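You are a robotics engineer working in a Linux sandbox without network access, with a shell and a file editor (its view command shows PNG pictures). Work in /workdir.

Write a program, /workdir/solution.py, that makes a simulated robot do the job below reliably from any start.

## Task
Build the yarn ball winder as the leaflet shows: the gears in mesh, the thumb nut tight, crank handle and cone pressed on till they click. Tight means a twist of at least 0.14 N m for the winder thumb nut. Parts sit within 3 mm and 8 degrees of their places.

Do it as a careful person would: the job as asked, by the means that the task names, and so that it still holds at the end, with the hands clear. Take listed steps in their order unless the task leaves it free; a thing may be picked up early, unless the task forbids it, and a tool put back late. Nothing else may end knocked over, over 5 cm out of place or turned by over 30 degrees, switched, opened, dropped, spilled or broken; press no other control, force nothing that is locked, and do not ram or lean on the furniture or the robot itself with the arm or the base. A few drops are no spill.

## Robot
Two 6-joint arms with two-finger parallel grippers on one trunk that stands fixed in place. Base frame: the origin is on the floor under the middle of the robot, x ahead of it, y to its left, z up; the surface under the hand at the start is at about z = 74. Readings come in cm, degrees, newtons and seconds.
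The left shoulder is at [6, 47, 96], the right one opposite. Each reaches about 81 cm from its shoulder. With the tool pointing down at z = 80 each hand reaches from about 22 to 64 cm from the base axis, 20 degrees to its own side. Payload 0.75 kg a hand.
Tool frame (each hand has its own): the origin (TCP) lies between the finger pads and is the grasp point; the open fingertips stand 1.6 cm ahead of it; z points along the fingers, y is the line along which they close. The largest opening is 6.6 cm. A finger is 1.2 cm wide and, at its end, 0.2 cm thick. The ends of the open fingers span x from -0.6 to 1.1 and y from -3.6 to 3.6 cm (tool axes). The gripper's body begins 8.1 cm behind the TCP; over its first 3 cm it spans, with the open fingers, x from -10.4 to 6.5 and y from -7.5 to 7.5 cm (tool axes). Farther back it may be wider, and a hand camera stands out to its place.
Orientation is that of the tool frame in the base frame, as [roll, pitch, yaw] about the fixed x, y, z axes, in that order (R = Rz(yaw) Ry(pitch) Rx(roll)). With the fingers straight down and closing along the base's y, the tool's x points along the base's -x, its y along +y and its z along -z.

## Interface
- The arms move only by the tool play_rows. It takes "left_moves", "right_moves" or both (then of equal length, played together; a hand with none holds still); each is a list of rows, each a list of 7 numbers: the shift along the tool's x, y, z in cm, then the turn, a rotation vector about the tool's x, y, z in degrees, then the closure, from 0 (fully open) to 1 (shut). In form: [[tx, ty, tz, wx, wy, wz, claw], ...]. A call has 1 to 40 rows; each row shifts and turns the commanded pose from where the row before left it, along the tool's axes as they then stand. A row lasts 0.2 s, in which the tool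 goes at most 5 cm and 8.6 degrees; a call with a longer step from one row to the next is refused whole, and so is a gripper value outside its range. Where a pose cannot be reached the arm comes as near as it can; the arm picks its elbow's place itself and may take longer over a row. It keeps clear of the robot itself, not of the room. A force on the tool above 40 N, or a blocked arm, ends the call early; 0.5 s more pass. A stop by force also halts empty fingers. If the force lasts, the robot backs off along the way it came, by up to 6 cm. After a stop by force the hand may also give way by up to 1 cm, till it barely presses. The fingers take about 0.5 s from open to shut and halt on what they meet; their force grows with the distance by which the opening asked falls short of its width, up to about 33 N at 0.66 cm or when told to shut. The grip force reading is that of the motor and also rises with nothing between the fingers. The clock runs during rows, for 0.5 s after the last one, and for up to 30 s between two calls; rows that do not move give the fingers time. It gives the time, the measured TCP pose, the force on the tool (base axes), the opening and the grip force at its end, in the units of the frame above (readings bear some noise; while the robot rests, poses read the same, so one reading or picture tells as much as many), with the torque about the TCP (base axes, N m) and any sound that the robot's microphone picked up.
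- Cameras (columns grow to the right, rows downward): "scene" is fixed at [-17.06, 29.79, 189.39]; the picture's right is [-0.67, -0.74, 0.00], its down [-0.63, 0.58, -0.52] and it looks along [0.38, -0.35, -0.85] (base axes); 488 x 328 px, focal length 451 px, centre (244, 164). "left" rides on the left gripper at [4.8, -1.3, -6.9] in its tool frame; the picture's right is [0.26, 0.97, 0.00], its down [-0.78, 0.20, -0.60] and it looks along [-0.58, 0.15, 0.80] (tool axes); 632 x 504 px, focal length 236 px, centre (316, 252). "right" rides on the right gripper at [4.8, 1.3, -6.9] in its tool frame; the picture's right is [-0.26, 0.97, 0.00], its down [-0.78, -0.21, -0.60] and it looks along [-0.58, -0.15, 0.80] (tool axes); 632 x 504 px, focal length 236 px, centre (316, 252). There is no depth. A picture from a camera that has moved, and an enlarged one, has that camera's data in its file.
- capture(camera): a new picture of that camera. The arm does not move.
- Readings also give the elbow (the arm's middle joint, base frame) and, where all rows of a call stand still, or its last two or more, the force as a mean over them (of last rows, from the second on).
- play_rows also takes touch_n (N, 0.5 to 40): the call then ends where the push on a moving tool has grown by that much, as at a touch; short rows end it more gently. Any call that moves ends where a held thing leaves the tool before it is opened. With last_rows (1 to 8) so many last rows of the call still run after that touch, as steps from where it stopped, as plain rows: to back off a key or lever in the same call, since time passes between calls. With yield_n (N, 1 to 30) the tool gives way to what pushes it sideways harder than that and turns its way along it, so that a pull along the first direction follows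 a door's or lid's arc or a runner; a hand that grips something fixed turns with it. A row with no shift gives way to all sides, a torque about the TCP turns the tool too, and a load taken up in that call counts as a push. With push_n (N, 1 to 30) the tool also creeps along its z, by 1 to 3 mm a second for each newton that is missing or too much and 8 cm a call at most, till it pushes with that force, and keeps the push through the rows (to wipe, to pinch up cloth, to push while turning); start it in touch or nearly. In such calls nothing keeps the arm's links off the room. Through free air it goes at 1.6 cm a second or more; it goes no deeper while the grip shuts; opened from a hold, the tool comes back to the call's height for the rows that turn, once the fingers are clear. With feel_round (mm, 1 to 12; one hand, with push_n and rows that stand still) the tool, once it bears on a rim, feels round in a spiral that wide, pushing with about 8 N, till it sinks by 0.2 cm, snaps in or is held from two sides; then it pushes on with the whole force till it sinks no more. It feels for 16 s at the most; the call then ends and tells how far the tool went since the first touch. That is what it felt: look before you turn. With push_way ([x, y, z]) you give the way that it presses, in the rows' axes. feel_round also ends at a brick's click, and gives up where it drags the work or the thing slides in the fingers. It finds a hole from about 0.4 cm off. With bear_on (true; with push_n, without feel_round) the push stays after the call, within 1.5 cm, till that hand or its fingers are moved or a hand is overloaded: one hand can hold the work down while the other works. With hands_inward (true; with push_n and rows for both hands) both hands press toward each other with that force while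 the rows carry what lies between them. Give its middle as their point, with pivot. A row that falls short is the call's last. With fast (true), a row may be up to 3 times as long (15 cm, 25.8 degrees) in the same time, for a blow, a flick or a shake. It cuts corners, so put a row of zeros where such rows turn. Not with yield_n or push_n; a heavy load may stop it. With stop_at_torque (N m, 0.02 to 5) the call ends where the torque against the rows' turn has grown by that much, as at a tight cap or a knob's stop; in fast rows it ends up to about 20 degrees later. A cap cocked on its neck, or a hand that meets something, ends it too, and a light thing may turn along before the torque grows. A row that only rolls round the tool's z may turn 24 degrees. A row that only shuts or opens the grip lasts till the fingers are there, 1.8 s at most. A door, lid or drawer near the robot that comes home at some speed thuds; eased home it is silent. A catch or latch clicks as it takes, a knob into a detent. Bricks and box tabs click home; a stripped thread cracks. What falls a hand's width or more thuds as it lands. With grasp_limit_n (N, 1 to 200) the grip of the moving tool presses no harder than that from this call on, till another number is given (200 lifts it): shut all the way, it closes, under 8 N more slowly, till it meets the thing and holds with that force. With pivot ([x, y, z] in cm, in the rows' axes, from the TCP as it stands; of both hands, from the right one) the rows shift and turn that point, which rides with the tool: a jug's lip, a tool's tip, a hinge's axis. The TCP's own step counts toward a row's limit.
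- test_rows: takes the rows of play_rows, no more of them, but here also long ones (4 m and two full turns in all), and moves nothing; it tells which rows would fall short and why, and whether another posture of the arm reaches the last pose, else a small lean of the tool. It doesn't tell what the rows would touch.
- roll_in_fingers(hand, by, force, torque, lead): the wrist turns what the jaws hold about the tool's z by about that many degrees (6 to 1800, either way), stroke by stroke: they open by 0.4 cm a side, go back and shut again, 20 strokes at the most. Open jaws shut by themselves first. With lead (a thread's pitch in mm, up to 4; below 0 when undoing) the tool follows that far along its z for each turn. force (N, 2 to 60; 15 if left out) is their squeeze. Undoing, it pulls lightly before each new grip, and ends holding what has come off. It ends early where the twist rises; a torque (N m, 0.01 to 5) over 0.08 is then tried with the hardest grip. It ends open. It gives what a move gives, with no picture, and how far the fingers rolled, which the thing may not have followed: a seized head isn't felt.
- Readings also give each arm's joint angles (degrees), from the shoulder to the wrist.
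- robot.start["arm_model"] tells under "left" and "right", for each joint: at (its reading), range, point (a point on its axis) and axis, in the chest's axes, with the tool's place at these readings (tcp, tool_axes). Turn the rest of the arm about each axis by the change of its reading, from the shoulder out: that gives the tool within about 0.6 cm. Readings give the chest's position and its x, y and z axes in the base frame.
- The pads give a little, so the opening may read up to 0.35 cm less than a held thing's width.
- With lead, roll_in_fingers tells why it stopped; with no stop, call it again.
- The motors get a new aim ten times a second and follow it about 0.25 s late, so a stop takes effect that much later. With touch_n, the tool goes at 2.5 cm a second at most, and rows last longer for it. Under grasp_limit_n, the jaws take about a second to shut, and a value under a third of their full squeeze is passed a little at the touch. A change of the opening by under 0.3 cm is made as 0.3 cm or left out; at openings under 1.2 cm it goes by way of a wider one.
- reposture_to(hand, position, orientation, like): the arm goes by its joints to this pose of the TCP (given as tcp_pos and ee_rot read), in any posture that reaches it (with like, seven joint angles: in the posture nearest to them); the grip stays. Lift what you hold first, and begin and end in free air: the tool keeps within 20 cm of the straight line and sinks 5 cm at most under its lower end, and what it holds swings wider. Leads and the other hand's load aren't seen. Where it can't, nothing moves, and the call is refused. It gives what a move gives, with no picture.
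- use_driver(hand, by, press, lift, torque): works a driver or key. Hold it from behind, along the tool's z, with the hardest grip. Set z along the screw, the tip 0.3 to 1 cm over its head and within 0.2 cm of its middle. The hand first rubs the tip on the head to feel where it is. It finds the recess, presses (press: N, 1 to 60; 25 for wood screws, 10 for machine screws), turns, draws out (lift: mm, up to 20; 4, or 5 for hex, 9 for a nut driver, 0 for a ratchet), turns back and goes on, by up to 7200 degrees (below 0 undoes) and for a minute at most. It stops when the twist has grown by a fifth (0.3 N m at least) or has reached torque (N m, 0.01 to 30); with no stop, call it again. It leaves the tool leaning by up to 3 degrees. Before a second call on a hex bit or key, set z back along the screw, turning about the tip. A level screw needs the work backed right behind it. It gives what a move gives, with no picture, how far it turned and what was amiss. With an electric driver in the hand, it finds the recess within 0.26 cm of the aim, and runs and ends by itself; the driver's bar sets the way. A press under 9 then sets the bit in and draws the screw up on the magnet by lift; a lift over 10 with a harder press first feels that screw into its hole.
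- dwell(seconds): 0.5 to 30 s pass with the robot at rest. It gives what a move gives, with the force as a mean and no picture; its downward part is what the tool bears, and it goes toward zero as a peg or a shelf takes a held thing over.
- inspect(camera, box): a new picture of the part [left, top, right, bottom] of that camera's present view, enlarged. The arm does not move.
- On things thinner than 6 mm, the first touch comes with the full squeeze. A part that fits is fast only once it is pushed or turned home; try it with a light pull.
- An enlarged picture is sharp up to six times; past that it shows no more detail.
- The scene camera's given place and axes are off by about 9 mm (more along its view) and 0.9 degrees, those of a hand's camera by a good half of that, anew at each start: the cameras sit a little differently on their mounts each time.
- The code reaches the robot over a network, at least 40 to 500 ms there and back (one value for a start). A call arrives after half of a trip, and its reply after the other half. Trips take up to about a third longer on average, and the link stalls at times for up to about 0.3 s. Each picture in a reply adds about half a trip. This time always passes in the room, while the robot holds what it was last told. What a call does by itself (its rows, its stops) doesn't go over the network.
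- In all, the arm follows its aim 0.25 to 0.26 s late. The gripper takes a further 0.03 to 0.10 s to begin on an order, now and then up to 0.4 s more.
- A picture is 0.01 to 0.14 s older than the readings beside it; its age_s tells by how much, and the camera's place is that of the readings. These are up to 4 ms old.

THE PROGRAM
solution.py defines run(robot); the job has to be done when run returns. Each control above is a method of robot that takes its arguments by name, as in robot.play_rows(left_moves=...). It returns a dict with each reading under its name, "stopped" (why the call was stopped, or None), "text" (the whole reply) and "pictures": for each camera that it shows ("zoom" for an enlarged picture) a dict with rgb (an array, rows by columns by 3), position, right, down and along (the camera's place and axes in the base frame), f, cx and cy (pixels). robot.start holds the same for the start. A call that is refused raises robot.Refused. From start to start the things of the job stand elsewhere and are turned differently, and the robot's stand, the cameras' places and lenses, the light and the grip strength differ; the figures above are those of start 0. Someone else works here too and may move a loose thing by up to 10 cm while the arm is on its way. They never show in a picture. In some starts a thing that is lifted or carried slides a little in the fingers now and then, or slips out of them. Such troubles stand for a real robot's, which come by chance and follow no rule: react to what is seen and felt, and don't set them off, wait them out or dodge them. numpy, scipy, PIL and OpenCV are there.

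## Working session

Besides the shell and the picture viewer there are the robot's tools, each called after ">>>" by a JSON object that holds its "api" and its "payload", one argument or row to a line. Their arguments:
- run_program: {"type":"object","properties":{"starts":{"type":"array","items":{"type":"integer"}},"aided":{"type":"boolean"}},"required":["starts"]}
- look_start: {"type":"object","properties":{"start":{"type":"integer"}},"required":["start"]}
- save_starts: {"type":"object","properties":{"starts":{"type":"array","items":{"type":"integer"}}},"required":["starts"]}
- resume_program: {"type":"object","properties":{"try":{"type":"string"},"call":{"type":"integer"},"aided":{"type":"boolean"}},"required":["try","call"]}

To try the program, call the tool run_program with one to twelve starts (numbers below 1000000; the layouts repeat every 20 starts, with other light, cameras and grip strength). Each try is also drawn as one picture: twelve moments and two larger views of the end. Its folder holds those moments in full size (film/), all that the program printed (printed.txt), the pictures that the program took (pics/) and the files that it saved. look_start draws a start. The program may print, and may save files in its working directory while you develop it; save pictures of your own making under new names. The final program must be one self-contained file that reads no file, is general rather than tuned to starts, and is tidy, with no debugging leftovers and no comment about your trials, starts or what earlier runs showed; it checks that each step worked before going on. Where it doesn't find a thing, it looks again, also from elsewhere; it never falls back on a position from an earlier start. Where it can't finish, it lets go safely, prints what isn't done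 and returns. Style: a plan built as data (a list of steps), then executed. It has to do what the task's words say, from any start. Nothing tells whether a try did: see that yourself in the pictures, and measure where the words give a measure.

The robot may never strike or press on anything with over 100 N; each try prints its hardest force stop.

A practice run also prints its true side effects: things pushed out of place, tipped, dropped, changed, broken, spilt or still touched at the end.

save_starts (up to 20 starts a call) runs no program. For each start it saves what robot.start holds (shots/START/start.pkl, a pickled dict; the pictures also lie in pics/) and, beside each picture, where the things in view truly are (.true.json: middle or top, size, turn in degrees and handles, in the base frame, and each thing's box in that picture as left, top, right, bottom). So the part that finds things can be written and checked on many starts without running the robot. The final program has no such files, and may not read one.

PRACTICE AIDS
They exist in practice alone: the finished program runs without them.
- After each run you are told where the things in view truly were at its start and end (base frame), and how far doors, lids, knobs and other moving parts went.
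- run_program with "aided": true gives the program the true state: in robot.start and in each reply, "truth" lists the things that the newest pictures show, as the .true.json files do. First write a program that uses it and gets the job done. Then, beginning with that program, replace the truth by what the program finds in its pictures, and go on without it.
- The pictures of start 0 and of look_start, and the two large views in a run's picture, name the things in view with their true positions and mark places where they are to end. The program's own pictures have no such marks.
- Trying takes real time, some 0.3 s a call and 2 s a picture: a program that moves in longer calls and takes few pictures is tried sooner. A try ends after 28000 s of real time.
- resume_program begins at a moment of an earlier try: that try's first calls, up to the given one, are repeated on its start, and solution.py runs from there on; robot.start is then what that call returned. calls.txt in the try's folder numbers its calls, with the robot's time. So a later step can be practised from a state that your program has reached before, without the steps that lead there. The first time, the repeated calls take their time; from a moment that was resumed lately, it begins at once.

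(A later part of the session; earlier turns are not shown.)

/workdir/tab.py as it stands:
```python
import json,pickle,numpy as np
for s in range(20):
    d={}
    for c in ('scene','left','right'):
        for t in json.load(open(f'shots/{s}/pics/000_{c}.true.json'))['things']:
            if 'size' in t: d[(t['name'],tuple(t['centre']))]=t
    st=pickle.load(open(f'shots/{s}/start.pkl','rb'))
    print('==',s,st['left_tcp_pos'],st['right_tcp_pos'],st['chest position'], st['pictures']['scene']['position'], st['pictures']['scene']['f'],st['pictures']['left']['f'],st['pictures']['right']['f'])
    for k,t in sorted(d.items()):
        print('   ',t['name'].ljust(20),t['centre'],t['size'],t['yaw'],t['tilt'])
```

View /workdir/v/scene0.png

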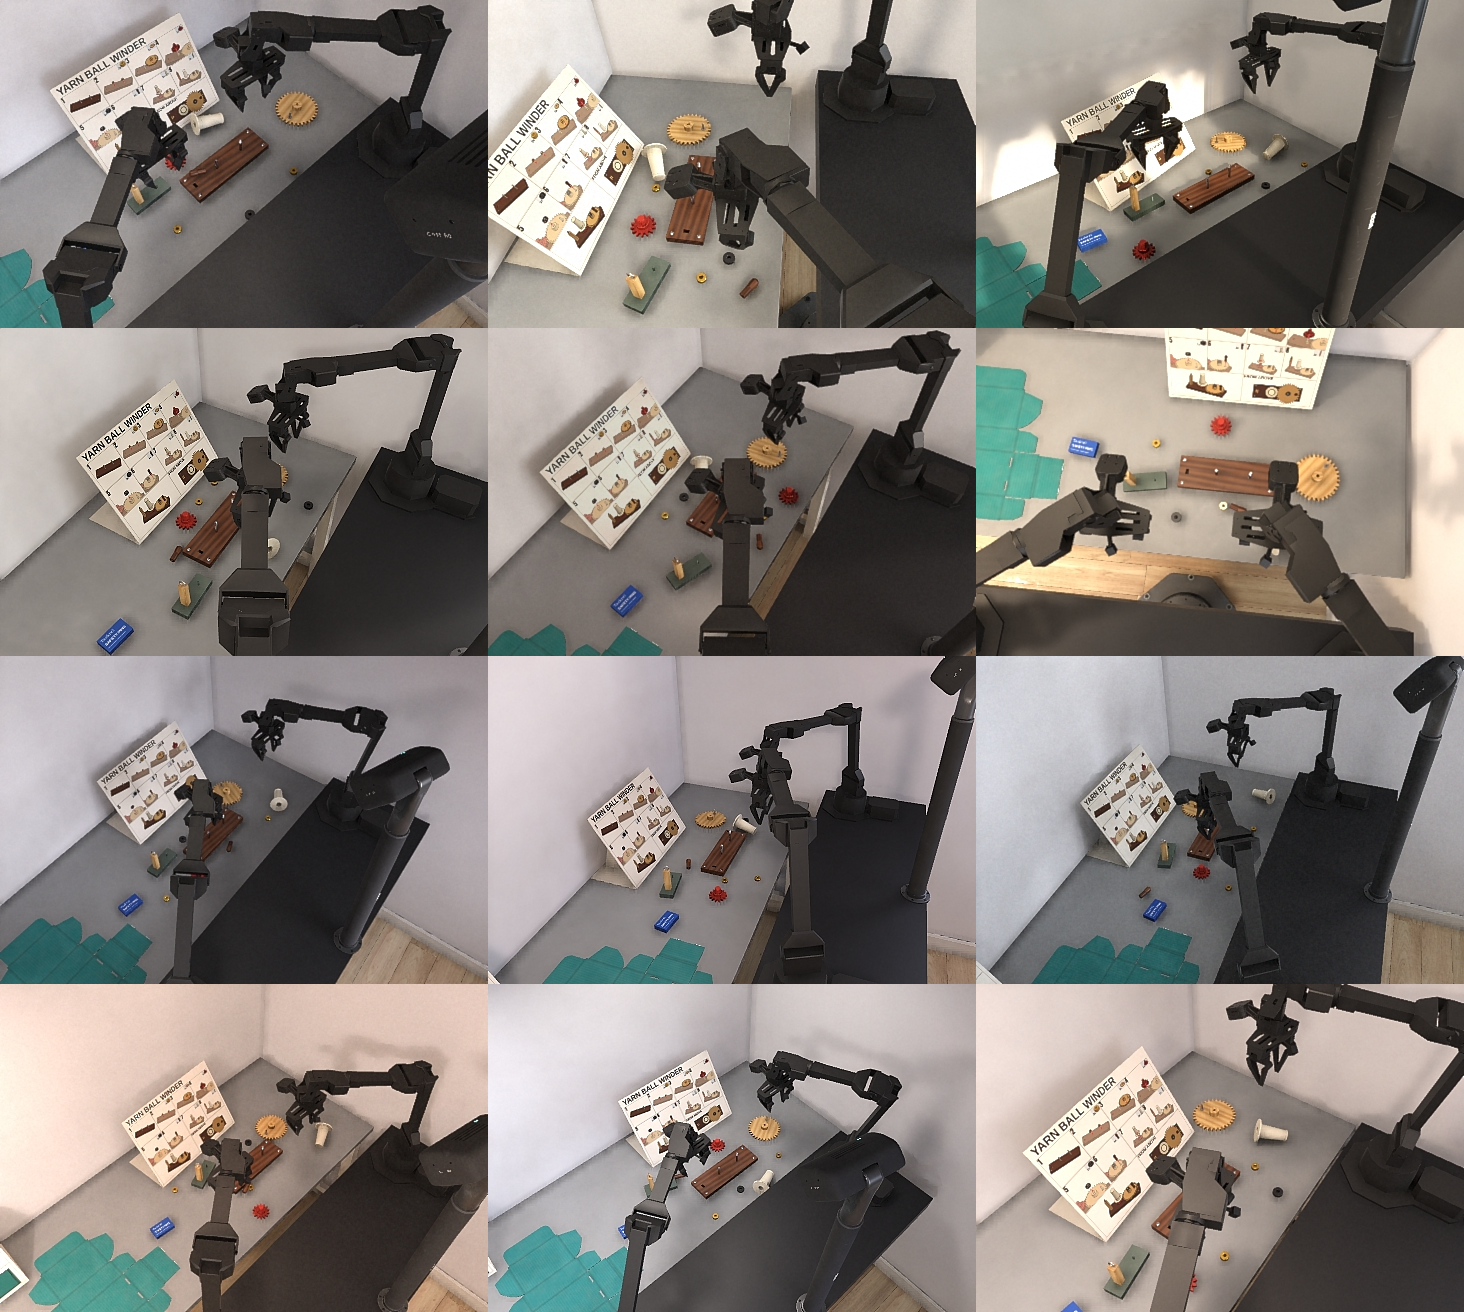

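View /workdir/v/scene1.png

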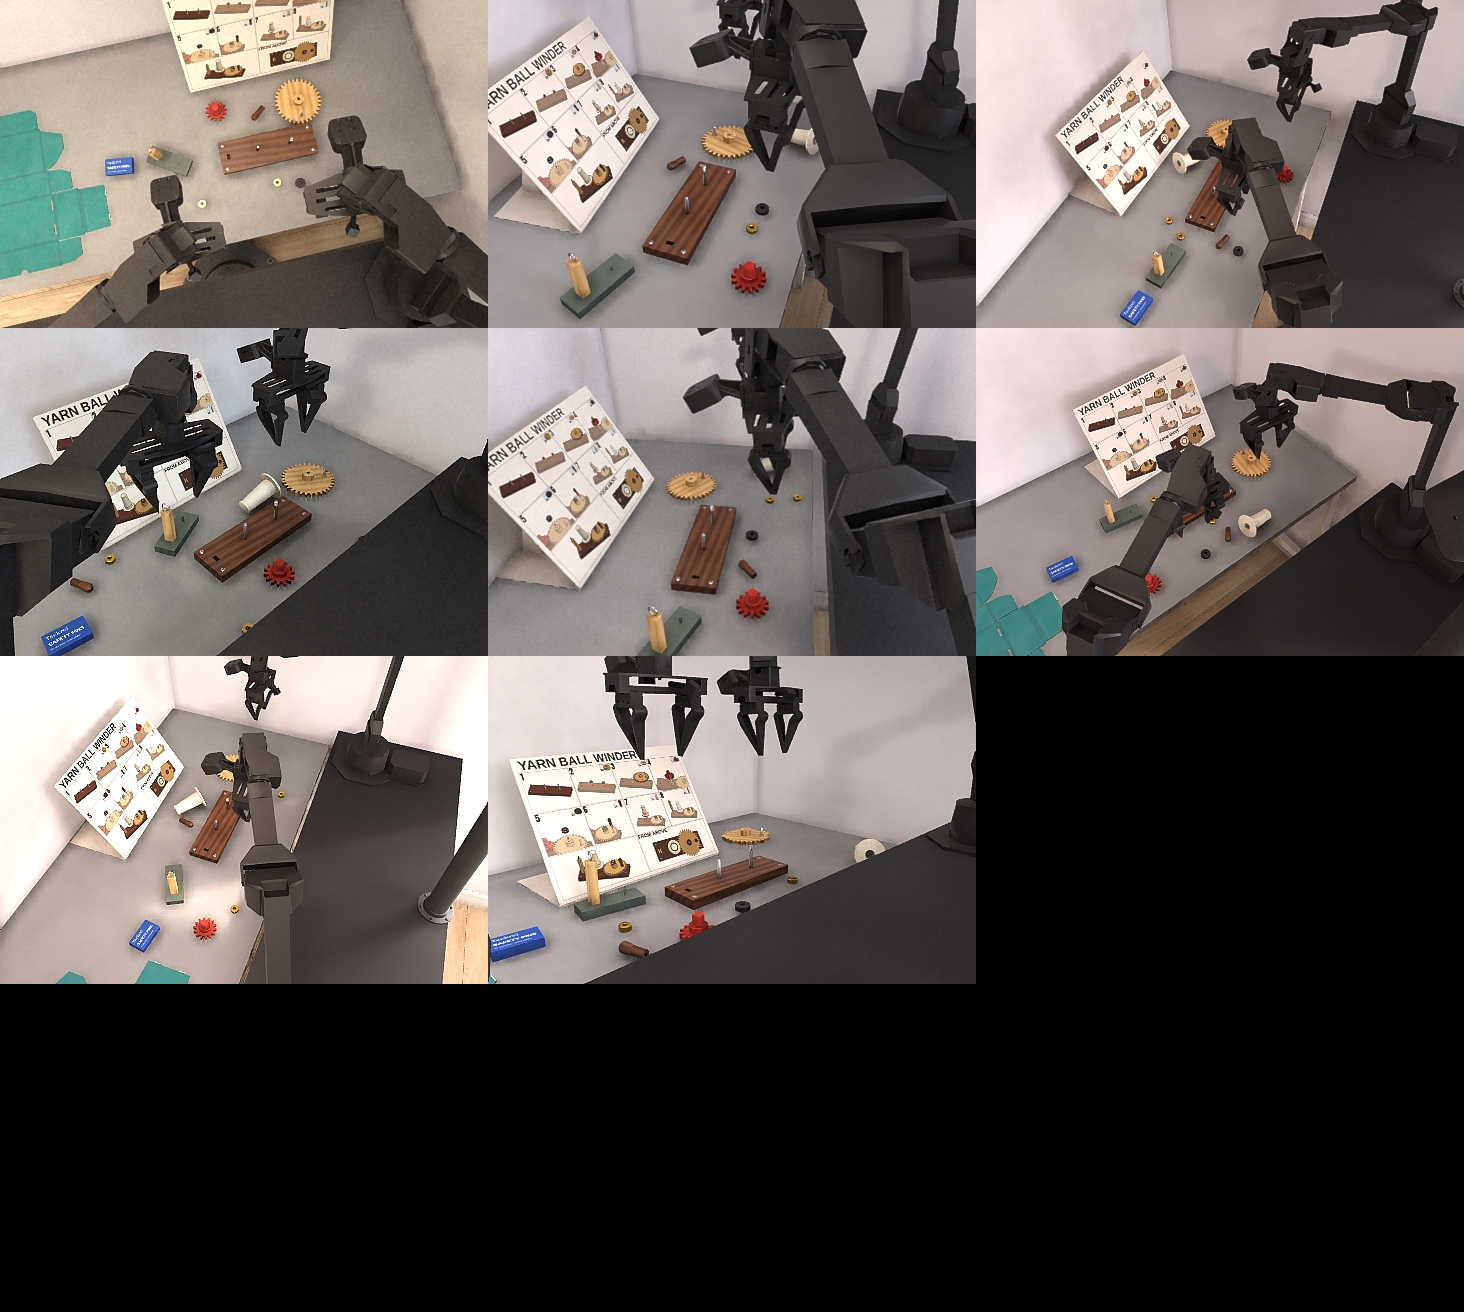

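```bash
cd /workdir; cat > solution.py <<'E'
import numpy as np
from PIL import Image
def run(robot):
    print(robot.start.keys())
    def z(name,cam,box):
        r=robot.inspect(camera=cam,box=box)
        p=r['pictures']['zoom']
        print(name,p['rgb'].shape,{k:v for k,v in p.items() if k!='rgb'})
        Image.fromarray(p['rgb']).save(name+'.png')
        return r
    r=z('a','scene',[20,85,240,240])
    print(r['text']); print(r.keys())
    z('b','scene',[25,110,130,190])
    z('c','scene',[110,100,220,180])
    z('d','scene',[60,170,220,235])
    z('e','scene',[170,160,310,255])
    z('f','scene',[80,195,170,275])
    z('g','scene',[120,235,280,310])
    z('h','scene',[225,160,295,200])
    for t in robot.start['truth']: print(t)
E
```

```text
(no output)
```

>>> {"api": "run_program", "payload": {
  "starts": [19],
  "aided": true
}}

```text
start 19: the program ran to its end; ended at 6 s after 8 calls; force stops 0; side effects: none; picture: runs/003_start19/film.png
truly, at the start (base frame, cm): brass spacer middle [40.9, 13.7, 74.5], turned 8.0 degrees; brass spacer middle [34.6, -22.4, 74.5], turned -149.0 degrees; large gear middle [64.4, -38.4, 75.7], turned -145.0 degrees; small gear middle [30.7, 6.3, 76.0], turned -43.0 degrees; yarn guide middle [50.7, 14.3, 80.0], turned -98.0 degrees; winder thumb nut middle [32.3, -5.4, 74.6], turned -50.0 degrees; crank handle middle [33.0, 17.1, 74.9], turned 121.0 degrees; winding cone middle [30.5, -44.2, 76.6], turned -92.0 degrees; parts holder middle [50.3, 11.3, 75.6], turned -98.0 degrees; safety pin box middle [47.5, 29.0, 74.8], turned -97.0 degrees; teal mailer right inner wall middle [37.8, 37.7, 74.1], turned to 0.0 degrees (shut 90.0, open 0.0); leaflet middle [67.6, -2.2, 87.3],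 turned -86.0 degrees; teal mailer right wall top middle [37.8, 41.4, 74.1], turned to 0.0 degrees (shut 90.0, open 0.0)
truly, at the end (base frame, cm): brass spacer middle [40.9, 13.7, 74.5], turned 8.0 degrees; brass spacer middle [34.6, -22.4, 74.5], turned -149.0 degrees; large gear middle [64.4, -38.4, 75.7], turned -145.0 degrees; small gear middle [30.7, 6.3, 76.0], turned -43.0 degrees; yarn guide middle [50.7, 14.3, 80.0], turned -98.0 degrees; winder thumb nut middle [32.3, -5.4, 74.6], turned -50.0 degrees; crank handle middle [33.0, 17.1, 74.9], turned 121.0 degrees; winding cone middle [30.5, -44.2, 76.6], turned -92.0 degrees; parts holder middle [50.3, 11.3, 75.6], turned -98.0 degrees; safety pin box middle [47.5, 29.0, 74.8], turned -97.0 degrees; teal mailer right inner wall middle [37.8, 37.7, 74.1], turned to 0.0 degrees (shut 90.0, open 0.0); leaflet middle [67.6, -2.2, 87.3], turned -86.0 degrees; teal mailer right wall top middle [37.8, 41.4, 74.1], turned to 0.0 degrees (shut 90.0, open 0.0)
truly, parts that move: teal mailer right inner wall turns from 90 (shut) to 0 (open) degrees: 0 at the start, 0 to 0 on the way, 0 at the end; teal mailer right wall top turns from 90 (shut) to 0 (open) degrees: 0 at the start, 0 to 0 on the way, 0 at the end
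y([-0.1837,  0.1685, -0.9684]), 'along': array([ 0.7137, -0.6546, -0.2493]), 'f': 1847.4, 'cx': 731.9, 'cy': -127.1, 'age_s': 0.108}
g (328, 488, 3) {'position': array([-21.49,  47.47, 110.05]), 'right': array([-0.6759, -0.737 ,  0.    ]), 'down': array([-0.1837,  0.1685, -0.9684]), 'along': array([ 0.7137, -0.6546, -0.2493]), 'f': 1374.3, 'cx': 378.2, 'cy': -166.9, 'age_s': 0.12}
h (328, 488, 3) {'position': array([-21.49,  47.47, 110.05]), 'right': array([-0.6759, -0.737 ,  0.    ]), 'down': array([-0.1837,  0.1685, -0.9684]), 'along': array([ 0.7137, -0.6546, -0.2493]), 'f': 3141.2, 'cx': 132.5, 'cy': 52.5, 'age_s': 0.108}
{'name': 'brass spacer', 'centre': [40.9, 13.7, 74.5], 'size': [2.2, 2.2, 1.0], 'yaw': 8.0, 'tilt': 0, 'foot_top_z': [74.0, 75.0]}
{'name': 'brass spacer', 'centre': [34.6, -22.4, 74.5], 'size': [2.2, 2.2, 1.0], 'yaw': -149.0, 'tilt': 0, 'foot_top_z': [74.0, 75.0]}
{'name': 'large gear', 'centre': [64.4, -38.4, 75.7], 'size': [13.5, 13.5, 3.4], 'yaw': -145.0, 'tilt': 0, 'foot_top_z': [74.0, 77.4]}
{'name': 'small gear', 'centre': [30.7, 6.3, 76.0], 'size': [6.3, 6.2, 4.0], 'yaw': -43.0, 'tilt': 0, 'foot_top_z': [74.0, 78.0]}
{'name': 'yarn guide', 'centre': [50.7, 14.3, 80.0], 'size': [1.6, 2.0, 11.6], 'yaw': -98.0, 'tilt': 0, 'foot_top_z': [74.2, 85.7]}
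{'name': 'winder thumb nut', 'centre': [32.3, -5.4, 74.6], 'size': [2.8, 2.8, 1.3], 'yaw': -50.0, 'tilt': 0, 'foot_top_z': [74.0, 75.3]}
{'name': 'crank handle', 'centre': [33.0, 17.1, 74.9], 'size': [1.9, 1.9, 4.9], 'yaw': 121.0, 'tilt': 88, 'foot_top_z': [73.7, 76.1]}
{'name': 'winding cone', 'centre': [30.5, -44.2, 76.6], 'size': [7.0, 7.0, 9.2], 'yaw': -92.0, 'tilt': 102, 'foot_top_z': [71.5, 81.6]}
{'name': 'parts holder', 'centre': [50.3, 11.3, 75.6], 'size': [12.0, 4.8, 3.2], 'yaw': -98.0, 'tilt': 0, 'foot_top_z': [74.0, 77.2]}
{'name': 'safety pin box', 'centre': [47.5, 29.0, 74.8], 'size': [7.5, 4.5, 1.7], 'yaw': -97.0, 'tilt': 0, 'foot_top_z': [74.0, 75.7]}
{'name': 'teal mailer right inner wall', 'centre': [37.8, 37.7, 74.1], 'handles': [[37.8, 35.1, 74.1]], 'moves': 'turns', 'axis': [-1.0, 0.0, 0.0], 'pivot': [37.8, 41.1, 74.1], 'now': 0.0, 'shut_open': [90.0, 0.0]}
{'name': 'leaflet', 'centre': [67.6, -2.2, 87.3], 'size': [42.0, 19.3, 26.5], 'yaw': -86.0, 'tilt': 0, 'foot_top_z': [74.0, 100.5]}
{'name': 'teal mailer right wall top', 'centre': [37.8, 41.4, 74.1], 'moves': 'turns', 'axis': [-1.0, 0.0, 0.0], 'pivot': [37.8, 41.8, 74.1], 'now': 0.0, 'shut_open': [90.0, 0.0]}
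```

```bash
cd /workdir; ls -R runs/003_start19 | head -50; head -c 2500 runs/003_start19/printed.txt; cat runs/003_start19/calls.txt; cat > mont.py <<'E'
import sys,cv2,numpy as np
out,cols,scale=sys.argv[1],int(sys.argv[2]),float(sys.argv[3])
ims=[cv2.imread(f) for f in sys.argv[4:]]
ims=[i for i in ims if i is not None]
h=max(i.shape[0] for i in ims); w=max(i.shape[1] for i in ims)
pad=[]
for i,f in zip(ims,sys.argv[4:]):
    p=np.zeros((h,w,3),np.uint8); p[:i.shape[0],:i.shape[1]]=i
    p=cv2.resize(p,None,fx=scale,fy=scale,interpolation=cv2.INTER_CUBIC if scale>1 else cv2.INTER_AREA)
    cv2.putText(p,f.split('/')[-1][:-4],(3,12),0,0.45,(0,255,0),1)
    pad.append(p)
while len(pad)%cols: pad.append(np.zeros_like(pad[0]))
cv2.imwrite(out,np.vstack([np.hstack(pad[r:r+cols]) for r in range(0,len(pad),cols)]))
E
python3 mont.py v/m.png 2 1.6 runs/003_start19/{a,b,c,d}.png;  python3 mont.py v/m2.png 2 1.6 runs/003_start19/{e,f,g,h}.png
```

```text
runs/003_start19:
a.png
b.png
c.png
calls.txt
d.png
e.png
f.png
film
film.png
g.png
h.png
pics
printed.txt
solution.py

runs/003_start19/film:
00_0s.png
01_0s.png
02_0s.png
03_5s.png
04_5s.png
05_5s.png
06_5s.png
07_5s.png
08_5s.png
09_6s.png
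10_6s.png
11_6s.png

runs/003_start19/pics:
000_left.json
000_left.png
000_right.json
000_right.png
000_scene.json
000_scene.png
001_zoom.json
001_zoom.png
002_zoom.json
002_zoom.png
003_zoom.json
003_zoom.png
004_zoom.json
004_zoom.png
005_zoom.json
005_zoom.png
006_zoom.json
006_zoom.png
007_zoom.json
dict_keys(['stopped', 'text', 'clock', 'left_tcp_pos', 'left_ee_rot', 'left_wrist_force', 'left_ft_torque', 'left_gripper_width', 'left_finger_force', 'left_joint angles', 'left_elbow', 'right_tcp_pos', 'right_ee_rot', 'right_wrist_force', 'right_ft_torque', 'right_gripper_width', 'right_finger_force', 'right_joint angles', 'right_elbow', 'chest position', 'chest axes', 'truth', 'pictures', 'arm_model'])
a (328, 488, 3) {'position': array([-21.49,  47.47, 110.05]), 'right': array([-0.6759, -0.737 ,  0.    ]), 'down': array([-0.1837,  0.1685, -0.9684]), 'along': array([ 0.7137, -0.6546, -0.2493]), 'f': 953.5, 'cx': 485.2, 'cy': 167.2, 'age_s': 0.115}
2.12 times; it has an f, cx and cy of its own
dict_keys(['stopped', 'text', '2.12 times; it has an f, cx and cy of its own', 'truth', 'pictures'])
b (328, 488, 3) {'position': array([-21.49,  47.47, 110.05]), 'right': array([-0.6759, -0.737 ,  0.    ]), 'down': array([-0.1837,  0.1685, -0.9684]), 'along': array([ 0.7137, -0.6546, -0.2493]), 'f': 1847.4, 'cx': 926.6, 'cy': 221.4, 'age_s': 0.13}
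c (328, 488, 3) {'position': array([-21.49,  47.47, 110.05]), 'right': array([-0.6759, -0.737 ,  0.    ]), 'down': array([-0.1837,  0.1685, -0.9684]), 'along': array([ 0.7137, -0.6546, -0.2493]), 'f': 1847.4, 'cx': 567.9, 'cy': 262.4, 'age_s': 0.104}
d (328, 488, 3) {'position': array([-21.49,  47.47, 110.05]), 'right': array([-0.6759, -0.737 ,  0.    ]), 'down': array([-0.1837,  0.1685, -0.9684]), 'along': array([ 0.7137, -0.6546, -0.2493]), 'f': 1374.3, 'cx': 561.2, 'cy': 46.6, 'age_s': 0.122}
e (328, 488, 3) {'position': array([-21.49,  47.47, 110.05]), 'right': array([-0.6759, -0.737 ,  0.    ]), 'down': array([-0.1837,  0.1685, -0.9684]), 'along': array([ 0.7137, -0.6546, -0.2493]), 'f': 1555.7, 'cx': 257.8, 'cy': 13.8, 'age_s': 0.11}
f (328, 488, 3) {'position': array([-21.49,  47.47, 110.05]), 'right': array([-0.6759, -0.737 ,  0.    ]), 'down': array([-0.1837,  0.1685, -0.9684]), 'along': array([ 0.7137, -0.6546, -0.2493]), 'f': 1847.4, 'cx': 731.9, 'cy': -127.1, 'age_s': 0.108}
g (328, 488, 3) {'position': array([-21.49,  47.47, 110.05]), 'right': array([-0.6759, -0.737 ,  0.    ]), 'down': array([-0.1837,  0.1685, -0.9684]), 'along': array([ 0.7137, -0.6546, -0.2493]), 'f': 1374.3, 'cx': 378.2, 'cy': -166.9, 'age_s': 0.12}
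h (328, 488, 3) {'position': array([-21.49,  47.47, 110.05]), 'right': array([-0.6759, -0.737 ,  0.    ]), 'down': array([-0.1837,  0.1685, -0.9684]), 'along': array([ 0.7137, -0.6546, -0.24931 0.2 s inspect
2 0.9 s inspect
3 1.6 s inspect
4 2.3 s inspect
5 3.0 s inspect
6 3.8 s inspect
7 4.5 s inspect
8 5.2 s inspect
```

View /workdir/v/m.png

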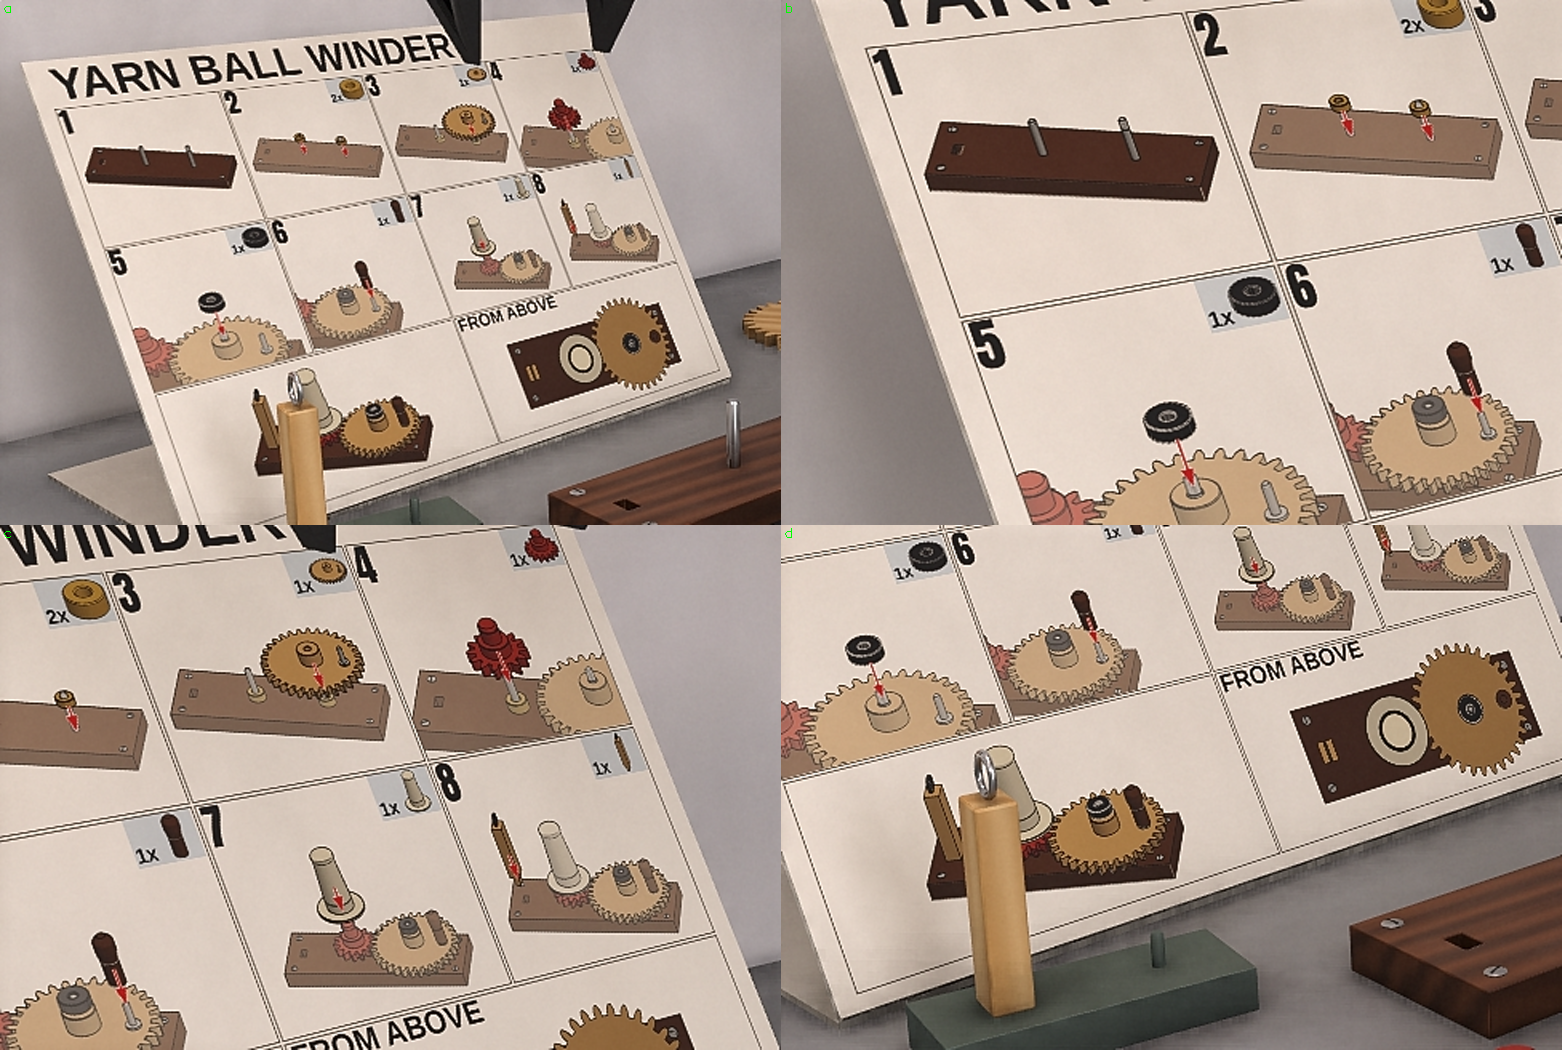

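View /workdir/v/m2.png

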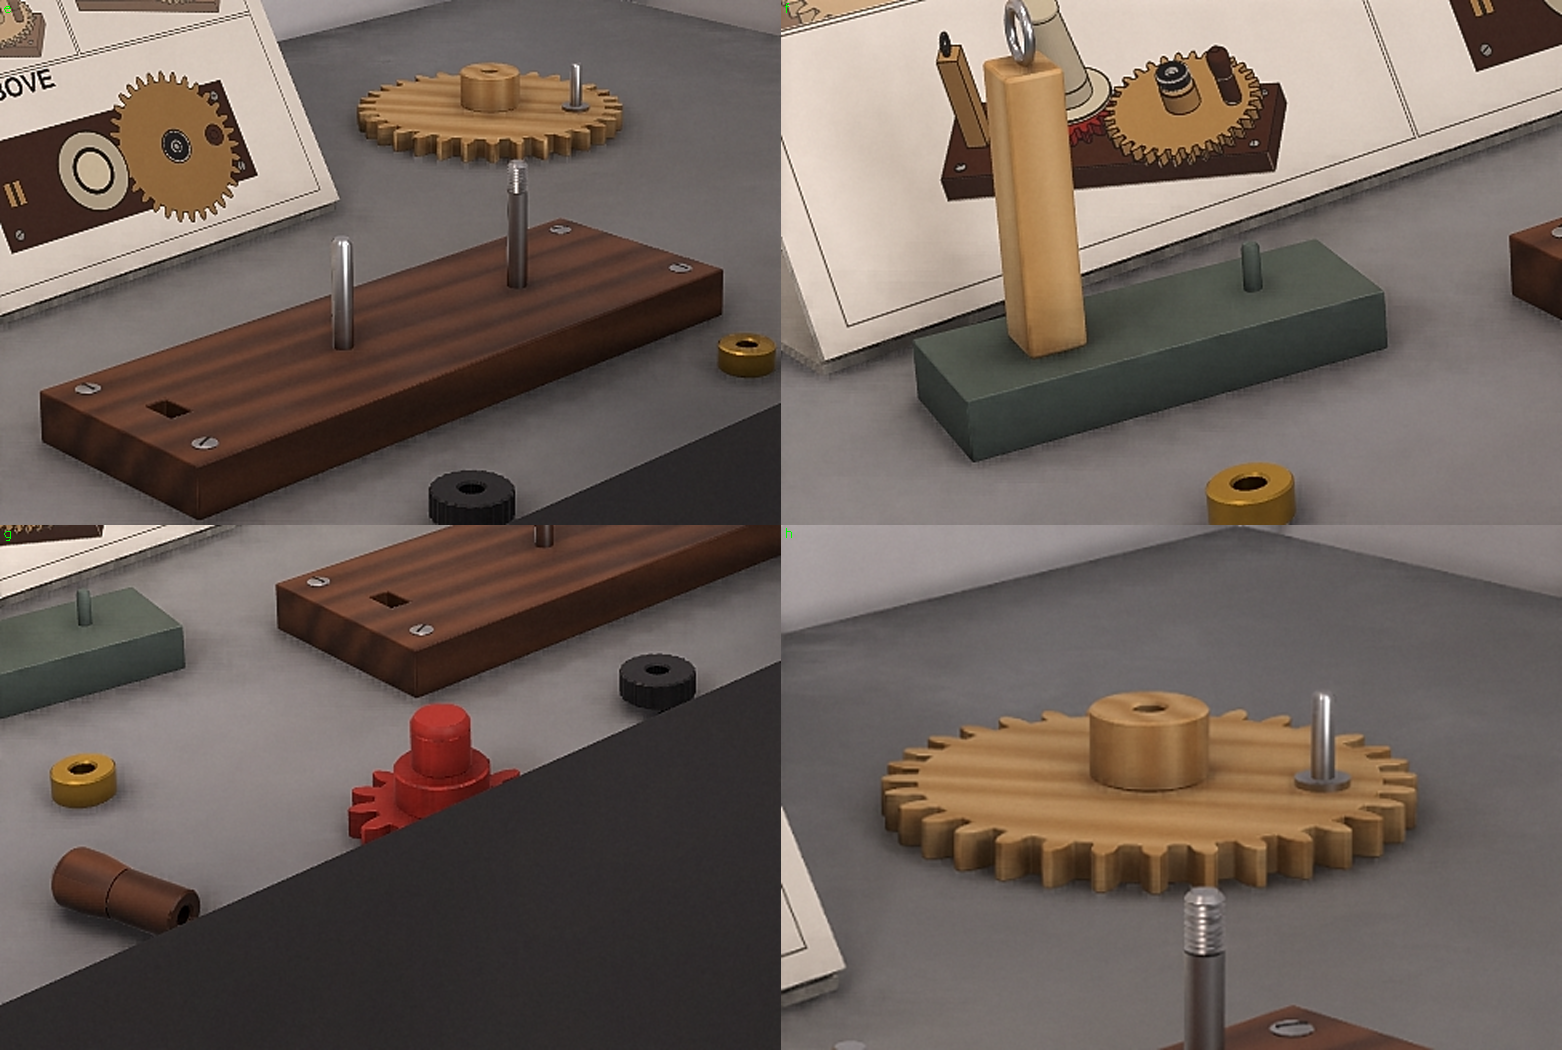

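```bash
cd /workdir
cat > solution.py <<'E'
import numpy as np, time, pickle
from PIL import Image
from scipy.spatial.transform import Rotation as Ro
def pose(r,h):
    return np.array(r[h+'_tcp_pos']), Ro.from_euler('xyz',r[h+'_ee_rot'],degrees=True)
def run(robot):
    print([m for m in dir(robot) if not m.startswith('_')])
    def show(tag,r,h='right'):
        print(tag,r['clock'],r[h+'_tcp_pos'],r[h+'_ee_rot'],r[h+'_joint angles'],r[h+'_wrist_force'],r[h+'_gripper_width'],r['stopped'],list(r.get('pictures',{})))
    def z(name,cam,box):
        r=robot.inspect(camera=cam,box=box)
        p=r['pictures']['zoom']
        Image.fromarray(p['rgb']).save(name+'.png')
    z('a','scene',[100,0,340,110])
    show('start',robot.start)
    t=time.time()
    for i in range(2):
        r=robot.play_rows(right_moves=[[0]*7]); show('zero',r); print(time.time()-t)
    print(r['text'])
    for i in range(8):
        r=robot.play_rows(right_moves=[[0.1,0,0,0,0,0,0]]); show('+x1',r)
    for i in range(8):
        r=robot.play_rows(right_moves=[[-0.1,0,0,0,0,0,0]]); show('-x1',r)
    for i in range(5):
        r=robot.play_rows(right_moves=[[0,0,0.2,0,0,0,0]]); show('+z2',r)
    for i in range(5):
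        r=robot.play_rows(right_moves=[[0,0,-0.2,0,0,0,0]]); show('-z2',r)
    print(time.time()-t)
    r=robot.dwell(seconds=2); show('dwell',r)
    print(robot.test_rows(right_moves=[[-50,0,0,0,0,0,0]])['text'])
    r=robot.play_rows(right_moves=[[0,0,1.5,0,0,7.5,0]]*12); show('turn',r)
    z('b','scene',[200,20,380,180])
    r=robot.play_rows(right_moves=[[0,0,0,0,0,0,1]]); show('shut',r)
    z('c','scene',[200,20,380,180])
    z('d','right',[216,130,416,290])
    r=robot.play_rows(right_moves=[[0,0,0,0,0,0,0.6]]); show('0.6',r)
    z('e','right',[216,130,416,290])
    r=robot.capture(camera='right'); print(r['text'])
    Image.fromarray(r['pictures']['right']['rgb']).save('f.png')
E
```

```text
(no output)
```

>>> {"api": "run_program", "payload": {
  "starts": [19]
}}

```text
start 19: the program ran to its end; ended at 46 s after 39 calls; force stops 0; side effects: none; picture: runs/004_start19/film.png
truly, at the start (base frame, cm): brass spacer middle [40.9, 13.7, 74.5], turned 8.0 degrees; brass spacer middle [34.6, -22.4, 74.5], turned -149.0 degrees; large gear middle [64.4, -38.4, 75.7], turned -145.0 degrees; small gear middle [30.7, 6.3, 76.0], turned -43.0 degrees; yarn guide middle [50.7, 14.3, 80.0], turned -98.0 degrees; winder thumb nut middle [32.3, -5.4, 74.6], turned -50.0 degrees; crank handle middle [33.0, 17.1, 74.9], turned 121.0 degrees; winding cone middle [30.5, -44.2, 76.6], turned -92.0 degrees; parts holder middle [50.3, 11.3, 75.6], turned -98.0 degrees; safety pin box middle [47.5, 29.0, 74.8], turned -97.0 degrees; teal mailer right inner wall middle [37.8, 37.7, 74.1], turned to 0.0 degrees (shut 90.0, open 0.0); leaflet middle [67.6, -2.2, 87.3], turned -86.0 degrees; teal mailer right wall top middle [37.8, 41.4, 74.1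], turned to 0.0 degrees (shut 90.0, open 0.0)
truly, at the end (base frame, cm): brass spacer middle [40.9, 13.7, 74.5], turned 8.0 degrees; brass spacer middle [34.6, -22.4, 74.5], turned -149.0 degrees; large gear middle [64.4, -38.4, 75.7], turned -145.0 degrees; small gear middle [30.7, 6.3, 76.0], turned -43.0 degrees; yarn guide middle [50.7, 14.3, 80.0], turned -98.0 degrees; winder thumb nut middle [32.3, -5.4, 74.6], turned -50.0 degrees; crank handle middle [33.0, 17.1, 74.9], turned 121.0 degrees; winding cone middle [30.5, -44.2, 76.6], turned -92.0 degrees; parts holder middle [50.3, 11.3, 75.6], turned -98.0 degrees; leaflet middle [67.6, -2.2, 87.3], turned -86.0 degrees; safety pin box middle [47.5, 29.0, 74.8], turned -97.0 degrees; teal mailer right inner wall middle [37.8, 37.7, 74.1], turned to 0.0 degrees (shut 90.0, open 0.0); teal mailer right wall top middle [37.8, 41.4, 74.1], turned to 0.0 degrees (shut 90.0, open 0.0)
truly, parts that move: teal mailer right inner wall turns from 90 (shut) to 0 (open) degrees: 0 at the start, 0 to 0 on the way, 0 at the end; teal mailer right wall top turns from 90 (shut) to 0 (open) degrees: 0 at the start, 0 to 0 on the way, 0 at the end
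.2] [-1.9, -3.5, -4.8] 6.59 None []
-x1 17.8 [32.37, -12.76, 103.2] [-178.9, -0.8, -179.7] [52.4, 15.4, 0.0, 75.0, 0.0, 91.1, 52.1] [-4.0, -3.2, -4.7] 6.59 None []
-x1 18.9 [32.42, -12.75, 103.28] [-179.0, -0.7, -179.7] [52.4, 15.4, 0.0, 74.8, 0.0, 91.1, 52.1] [-3.7, -3.8, -3.7] 6.59 None []
-x1 20.0 [32.5, -12.77, 103.38] [-179.1, -0.7, -179.7] [52.3, 15.4, 0.0, 74.7, 0.0, 91.1, 52.0] [-4.2, -4.9, -3.7] 6.59 None []
-x1 21.2 [32.69, -12.8, 103.49] [-179.3, -0.5, -179.8] [52.0, 15.4, 0.0, 74.4, 0.0, 91.2, 51.8] [-6.2, -7.1, -4.2] 6.59 None []
+z2 22.3 [32.7, -12.79, 103.52] [-179.3, -0.5, -179.8] [52.0, 15.4, 0.0, 74.3, 0.0, 91.2, 51.8] [-2.3, -2.8, 0.3] 6.59 None []
+z2 23.4 [32.75, -12.72, 103.51] [-179.5, -0.3, -179.8] [52.0, 15.4, 0.0, 74.4, 0.0, 90.9, 51.8] [2.0, 3.0, 3.2] 6.59 None []
+z2 24.5 [32.77, -12.73, 103.33] [-179.5, -0.3, -179.8] [52.0, 15.4, 0.0, 74.7, 0.0, 90.5, 51.8] [2.2, 2.7, 3.2] 6.59 None []
+z2 25.7 [32.76, -12.73, 103.08] [-179.5, -0.3, -179.8] [52.0, 15.4, 0.0, 75.1, 0.0, 90.1, 51.8] [1.4, 2.5, 3.7] 6.59 None []
+z2 26.8 [32.78, -12.68, 102.92] [-179.6, -0.3, -179.8] [52.0, 15.4, 0.0, 75.4, 0.0, 89.7, 51.8] [1.6, 1.7, 3.9] 6.59 None []
-z2 27.9 [32.77, -12.7, 102.88] [-179.5, -0.3, -179.8] [52.0, 15.4, 0.0, 75.5, 0.0, 89.7, 51.8] [-0.1, -1.4, -0.2] 6.59 None []
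-z2 29.1 [32.68, -12.82, 102.94] [-179.2, -0.6, -179.8] [52.0, 15.4, 0.0, 75.4, 0.0, 90.2, 51.8] [-4.1, -6.4, -4.2] 6.59 None []
-z2 30.2 [32.7, -12.84, 103.14] [-179.2, -0.6, -179.8] [52.0, 15.4, 0.0, 75.0, 0.0, 90.6, 51.8] [-5.4, -6.7, -3.5] 6.59 None []
-z2 31.4 [32.71, -12.81, 103.25] [-179.2, -0.6, -179.8] [52.0, 15.4, 0.0, 74.8, 0.0, 90.8, 51.8] [-5.5, -7.6, -4.2] 6.59 None []
-z2 32.5 [32.72, -12.82, 103.47] [-179.2, -0.6, -179.8] [52.0, 15.4, 0.0, 74.4, 0.0, 91.2, 51.8] [-4.9, -6.1, -4.7] 6.59 None []
18.594024896621704
dwell 35.4 [32.75, -12.8, 103.5] [-179.2, -0.5, -179.8] [52.0, 15.5, 0.0, 74.3, 0.0, 91.2, 51.8] [-4.8, -5.7, -3.7] 6.59 None []
right hand would fall short: row 1 (row 1: the arm is stretched; short by 35.5 cm and 0.0 degrees; no clear posture reaches the last pose from here)
turn 39.3 [32.71, -12.79, 86.09] [-179.8, 0.3, 90.5] [52.0, 23.8, 0.0, 96.2, 0.0, 60.3, 141.4] [0.2, 0.2, 4.1] 6.59 None []
shut 41.5 [32.68, -12.85, 85.84] [-179.8, 0.3, 90.3] [52.0, 23.9, 0.0, 96.6, 0.0, 59.9, 141.6] [-2.1, -2.3, 1.3] 0.0 None []
0.6 44.3 [32.66, -12.89, 85.79] [-179.7, 0.4, 90.3] [52.0, 23.9, 0.0, 96.6, 0.0, 60.0, 141.6] [-4.1, -5.0, 0.9] 2.59 None []
taken
```

```bash
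cd /workdir; head -62 runs/004_start19/printed.txt; python3 mont.py v/m.png 3 0.9 runs/004_start19/{a,b,c,d,e,f}.png
```

```text
['Refused', 'start']
start 0.0 [32.85, -12.81, 103.51] [-179.3, -0.5, -179.8] [51.8, 15.5, 0.0, 74.1, 0.0, 91.2, 51.6] [-0.6, -0.1, 0.2] 6.59 None ['scene', 'right', 'left']
zero 1.6 [32.84, -12.82, 103.52] [-179.3, -0.6, -179.8] [51.8, 15.5, 0.0, 74.1, 0.0, 91.3, 51.6] [-2.6, -4.1, -3.0] 6.59 None []
0.6809144020080566
zero 2.7 [32.85, -12.82, 103.53] [-179.3, -0.5, -179.8] [51.8, 15.5, 0.0, 74.1, 0.0, 91.3, 51.6] [-3.2, -5.2, -2.2] 6.59 None []
1.1727583408355713
clock: 2.7
left_tcp_pos: [33.48, 11.19, 104.9]
left_ee_rot: [179.2, -0.6, 179.8]
left_wrist_force: [-0.8, 2.1, -1.2]
left_mean force: [-1.63, 2.06, -1.53]
left_ft_torque: [-0.2, -0.07, 0.01]
left_gripper_width: 6.59
left_finger_force: 0.1
left_joint angles: [52.5, 19.5, 0.0, 65.6, 0.0, 96.0, 52.2]
left_elbow: [15.5, 34.59, 122.29]
right_tcp_pos: [32.85, -12.82, 103.53]
right_ee_rot: [-179.3, -0.5, -179.8]
right_wrist_force: [-3.2, -5.2, -2.2]
right_mean force: [-3.42, -4.73, -2.99]
right_ft_torque: [0.2, -0.1, 0.01]
right_gripper_width: 6.59
right_finger_force: 0.1
right_joint angles: [51.8, 15.5, 0.0, 74.1, 0.0, 91.3, 51.6]
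right_elbow: [14.49, -36.19, 123.31]
right joints allow a turn about the tool's z of: [120.0, -220.0]
chest position: [0.0, -0.0, 96.01]
chest axes: [[1.0, 0.0, 0.0], [0.0, 1.0, 0.0], [0.0, 0.0, 1.0]]
+x1 3.9 [32.85, -12.81, 103.54] [-179.3, -0.5, -179.8] [51.8, 15.5, 0.0, 74.1, 0.0, 91.3, 51.6] [1.2, 0.5, -1.0] 6.59 None []
+x1 5.0 [32.84, -12.82, 103.54] [-179.3, -0.5, -179.8] [51.8, 15.5, 0.0, 74.1, 0.0, 91.3, 51.6] [1.0, 0.9, -0.4] 6.59 None []
+x1 6.1 [32.73, -12.81, 103.44] [-179.1, -0.6, -179.8] [52.0, 15.5, 0.0, 74.3, 0.0, 91.3, 51.7] [4.8, 6.0, 3.3] 6.59 None []
+x1 7.2 [32.66, -12.76, 103.42] [-179.1, -0.7, -179.8] [52.1, 15.5, 0.0, 74.3, 0.0, 91.3, 51.8] [5.7, 6.1, 3.6] 6.59 None []
+x1 8.4 [32.56, -12.71, 103.4] [-179.1, -0.7, -179.8] [52.2, 15.5, 0.0, 74.4, 0.0, 91.3, 52.0] [5.4, 6.6, 4.0] 6.59 None []
+x1 9.5 [32.43, -12.75, 103.22] [-178.9, -0.8, -179.8] [52.4, 15.5, 0.0, 74.8, 0.0, 91.1, 52.1] [7.0, 7.7, 3.5] 6.59 None []
+x1 10.7 [32.4, -12.76, 103.19] [-178.9, -0.8, -179.8] [52.4, 15.5, 0.0, 74.8, 0.0, 91.1, 52.2] [6.7, 8.7, 2.2] 6.59 None []
+x1 11.9 [32.3, -12.77, 103.02] [-178.7, -1.0, -179.8] [52.5, 15.5, 0.0, 75.2, 0.0, 91.1, 52.2] [8.0, 10.3, 2.4] 6.59 None []
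-x1 13.1 [32.29, -12.77, 103.03] [-178.7, -1.0, -179.8] [52.5, 15.4, 0.0, 75.2, 0.0, 91.0, 52.2] [2.9, 4.5, 0.3] 6.59 None []
-x1 14.3 [32.29, -12.77, 103.05] [-178.7, -1.0, -179.8] [52.5, 15.4, 0.0, 75.2, 0.0, 91.0, 52.2] [-1.0, -0.8, -4.4] 6.59 None []
-x1 15.4 [32.29, -12.77, 103.08] [-178.7, -0.9, -179.8] [52.5, 15.4, 0.0, 75.2, 0.0, 91.0, 52.2] [0.1, 1.2, -2.4] 6.59 None []
-x1 16.6 [32.3, -12.73, 103.15] [-178.8, -0.9, -179.8] [52.5, 15.4, 0.0, 75.1, 0.0, 91.0, 52.2] [-1.9, -3.5, -4.8] 6.59 None []
-x1 17.8 [32.37, -12.76, 103.2] [-178.9, -0.8, -179.7] [52.4, 15.4, 0.0, 75.0, 0.0, 91.1, 52.1] [-4.0, -3.2, -4.7] 6.59 None []
-x1 18.9 [32.42, -12.75, 103.28] [-179.0, -0.7, -179.7] [52.4, 15.4, 0.0, 74.8, 0.0, 91.1, 52.1] [-3.7, -3.8, -3.7] 6.59 None []
-x1 20.0 [32.5, -12.77, 103.38] [-179.1, -0.7, -179.7] [52.3, 15.4, 0.0, 74.7, 0.0, 91.1, 52.0] [-4.2, -4.9, -3.7] 6.59 None []
-x1 21.2 [32.69, -12.8, 103.49] [-179.3, -0.5, -179.8] [52.0, 15.4, 0.0, 74.4, 0.0, 91.2, 51.8] [-6.2, -7.1, -4.2] 6.59 None []
+z2 22.3 [32.7, -12.79, 103.52] [-179.3, -0.5, -179.8] [52.0, 15.4, 0.0, 74.3, 0.0, 91.2, 51.8] [-2.3, -2.8, 0.3] 6.59 None []
+z2 23.4 [32.75, -12.72, 103.51] [-179.5, -0.3, -179.8] [52.0, 15.4, 0.0, 74.4, 0.0, 90.9, 51.8] [2.0, 3.0, 3.2] 6.59 None []
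+z2 24.5 [32.77, -12.73, 103.33] [-179.5, -0.3, -179.8] [52.0, 15.4, 0.0, 74.7, 0.0, 90.5, 51.8] [2.2, 2.7, 3.2] 6.59 None []
+z2 25.7 [32.76, -12.73, 103.08] [-179.5, -0.3, -179.8] [52.0, 15.4, 0.0, 75.1, 0.0, 90.1, 51.8] [1.4, 2.5, 3.7] 6.59 None []
+z2 26.8 [32.78, -12.68, 102.92] [-179.6, -0.3, -179.8] [52.0, 15.4, 0.0, 75.4, 0.0, 89.7, 51.8] [1.6, 1.7, 3.9] 6.59 None []
-z2 27.9 [32.77, -12.7, 102.88] [-179.5, -0.3, -179.8] [52.0, 15.4, 0.0, 75.5, 0.0, 89.7, 51.8] [-0.1, -1.4, -0.2] 6.59 None []
-z2 29.1 [32.68, -12.82, 102.94] [-179.2, -0.6, -179.8] [52.0, 15.4, 0.0, 75.4, 0.0, 90.2, 51.8] [-4.1, -6.4, -4.2] 6.59 None []
-z2 30.2 [32.7, -12.84, 103.14] [-179.2, -0.6, -179.8] [52.0, 15.4, 0.0, 75.0, 0.0, 90.6, 51.8] [-5.4, -6.7, -3.5] 6.59 None []
-z2 31.4 [32.71, -12.81, 103.25] [-179.2, -0.6, -179.8] [52.0, 15.4, 0.0, 74.8, 0.0, 90.8, 51.8] [-5.5, -7.6, -4.2] 6.59 None []
-z2 32.5 [32.72, -12.82, 103.47] [-179.2, -0.6, -179.8] [52.0, 15.4, 0.0, 74.4, 0.0, 91.2, 51.8] [-4.9, -6.1, -4.7] 6.59 None []
18.594024896621704
dwell 35.4 [32.75, -12.8, 103.5] [-179.2, -0.5, -179.8] [52.0, 15.5, 0.0, 74.3, 0.0, 91.2, 51.8] [-4.8, -5.7, -3.7] 6.59 None []
right hand would fall short: row 1 (row 1: the arm is stretched; short by 35.5 cm and 0.0 degrees; no clear posture reaches the last pose from here)
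turn 39.3 [32.71, -12.79, 86.09] [-179.8, 0.3, 90.5] [52.0, 23.8, 0.0, 96.2, 0.0, 60.3, 141.4] [0.2, 0.2, 4.1] 6.59 None []
shut 41.5 [32.68, -12.85, 85.84] [-179.8, 0.3, 90.3] [52.0, 23.9, 0.0, 96.6, 0.0, 59.9, 141.6] [-2.1, -2.3, 1.3] 0.0 None []
0.6 44.3 [32.66, -12.89, 85.79] [-179.7, 0.4, 90.3] [52.0, 23.9, 0.0, 96.6, 0.0, 60.0, 141.6] [-4.1, -5.0, 0.9] 2.59 None []
taken
```

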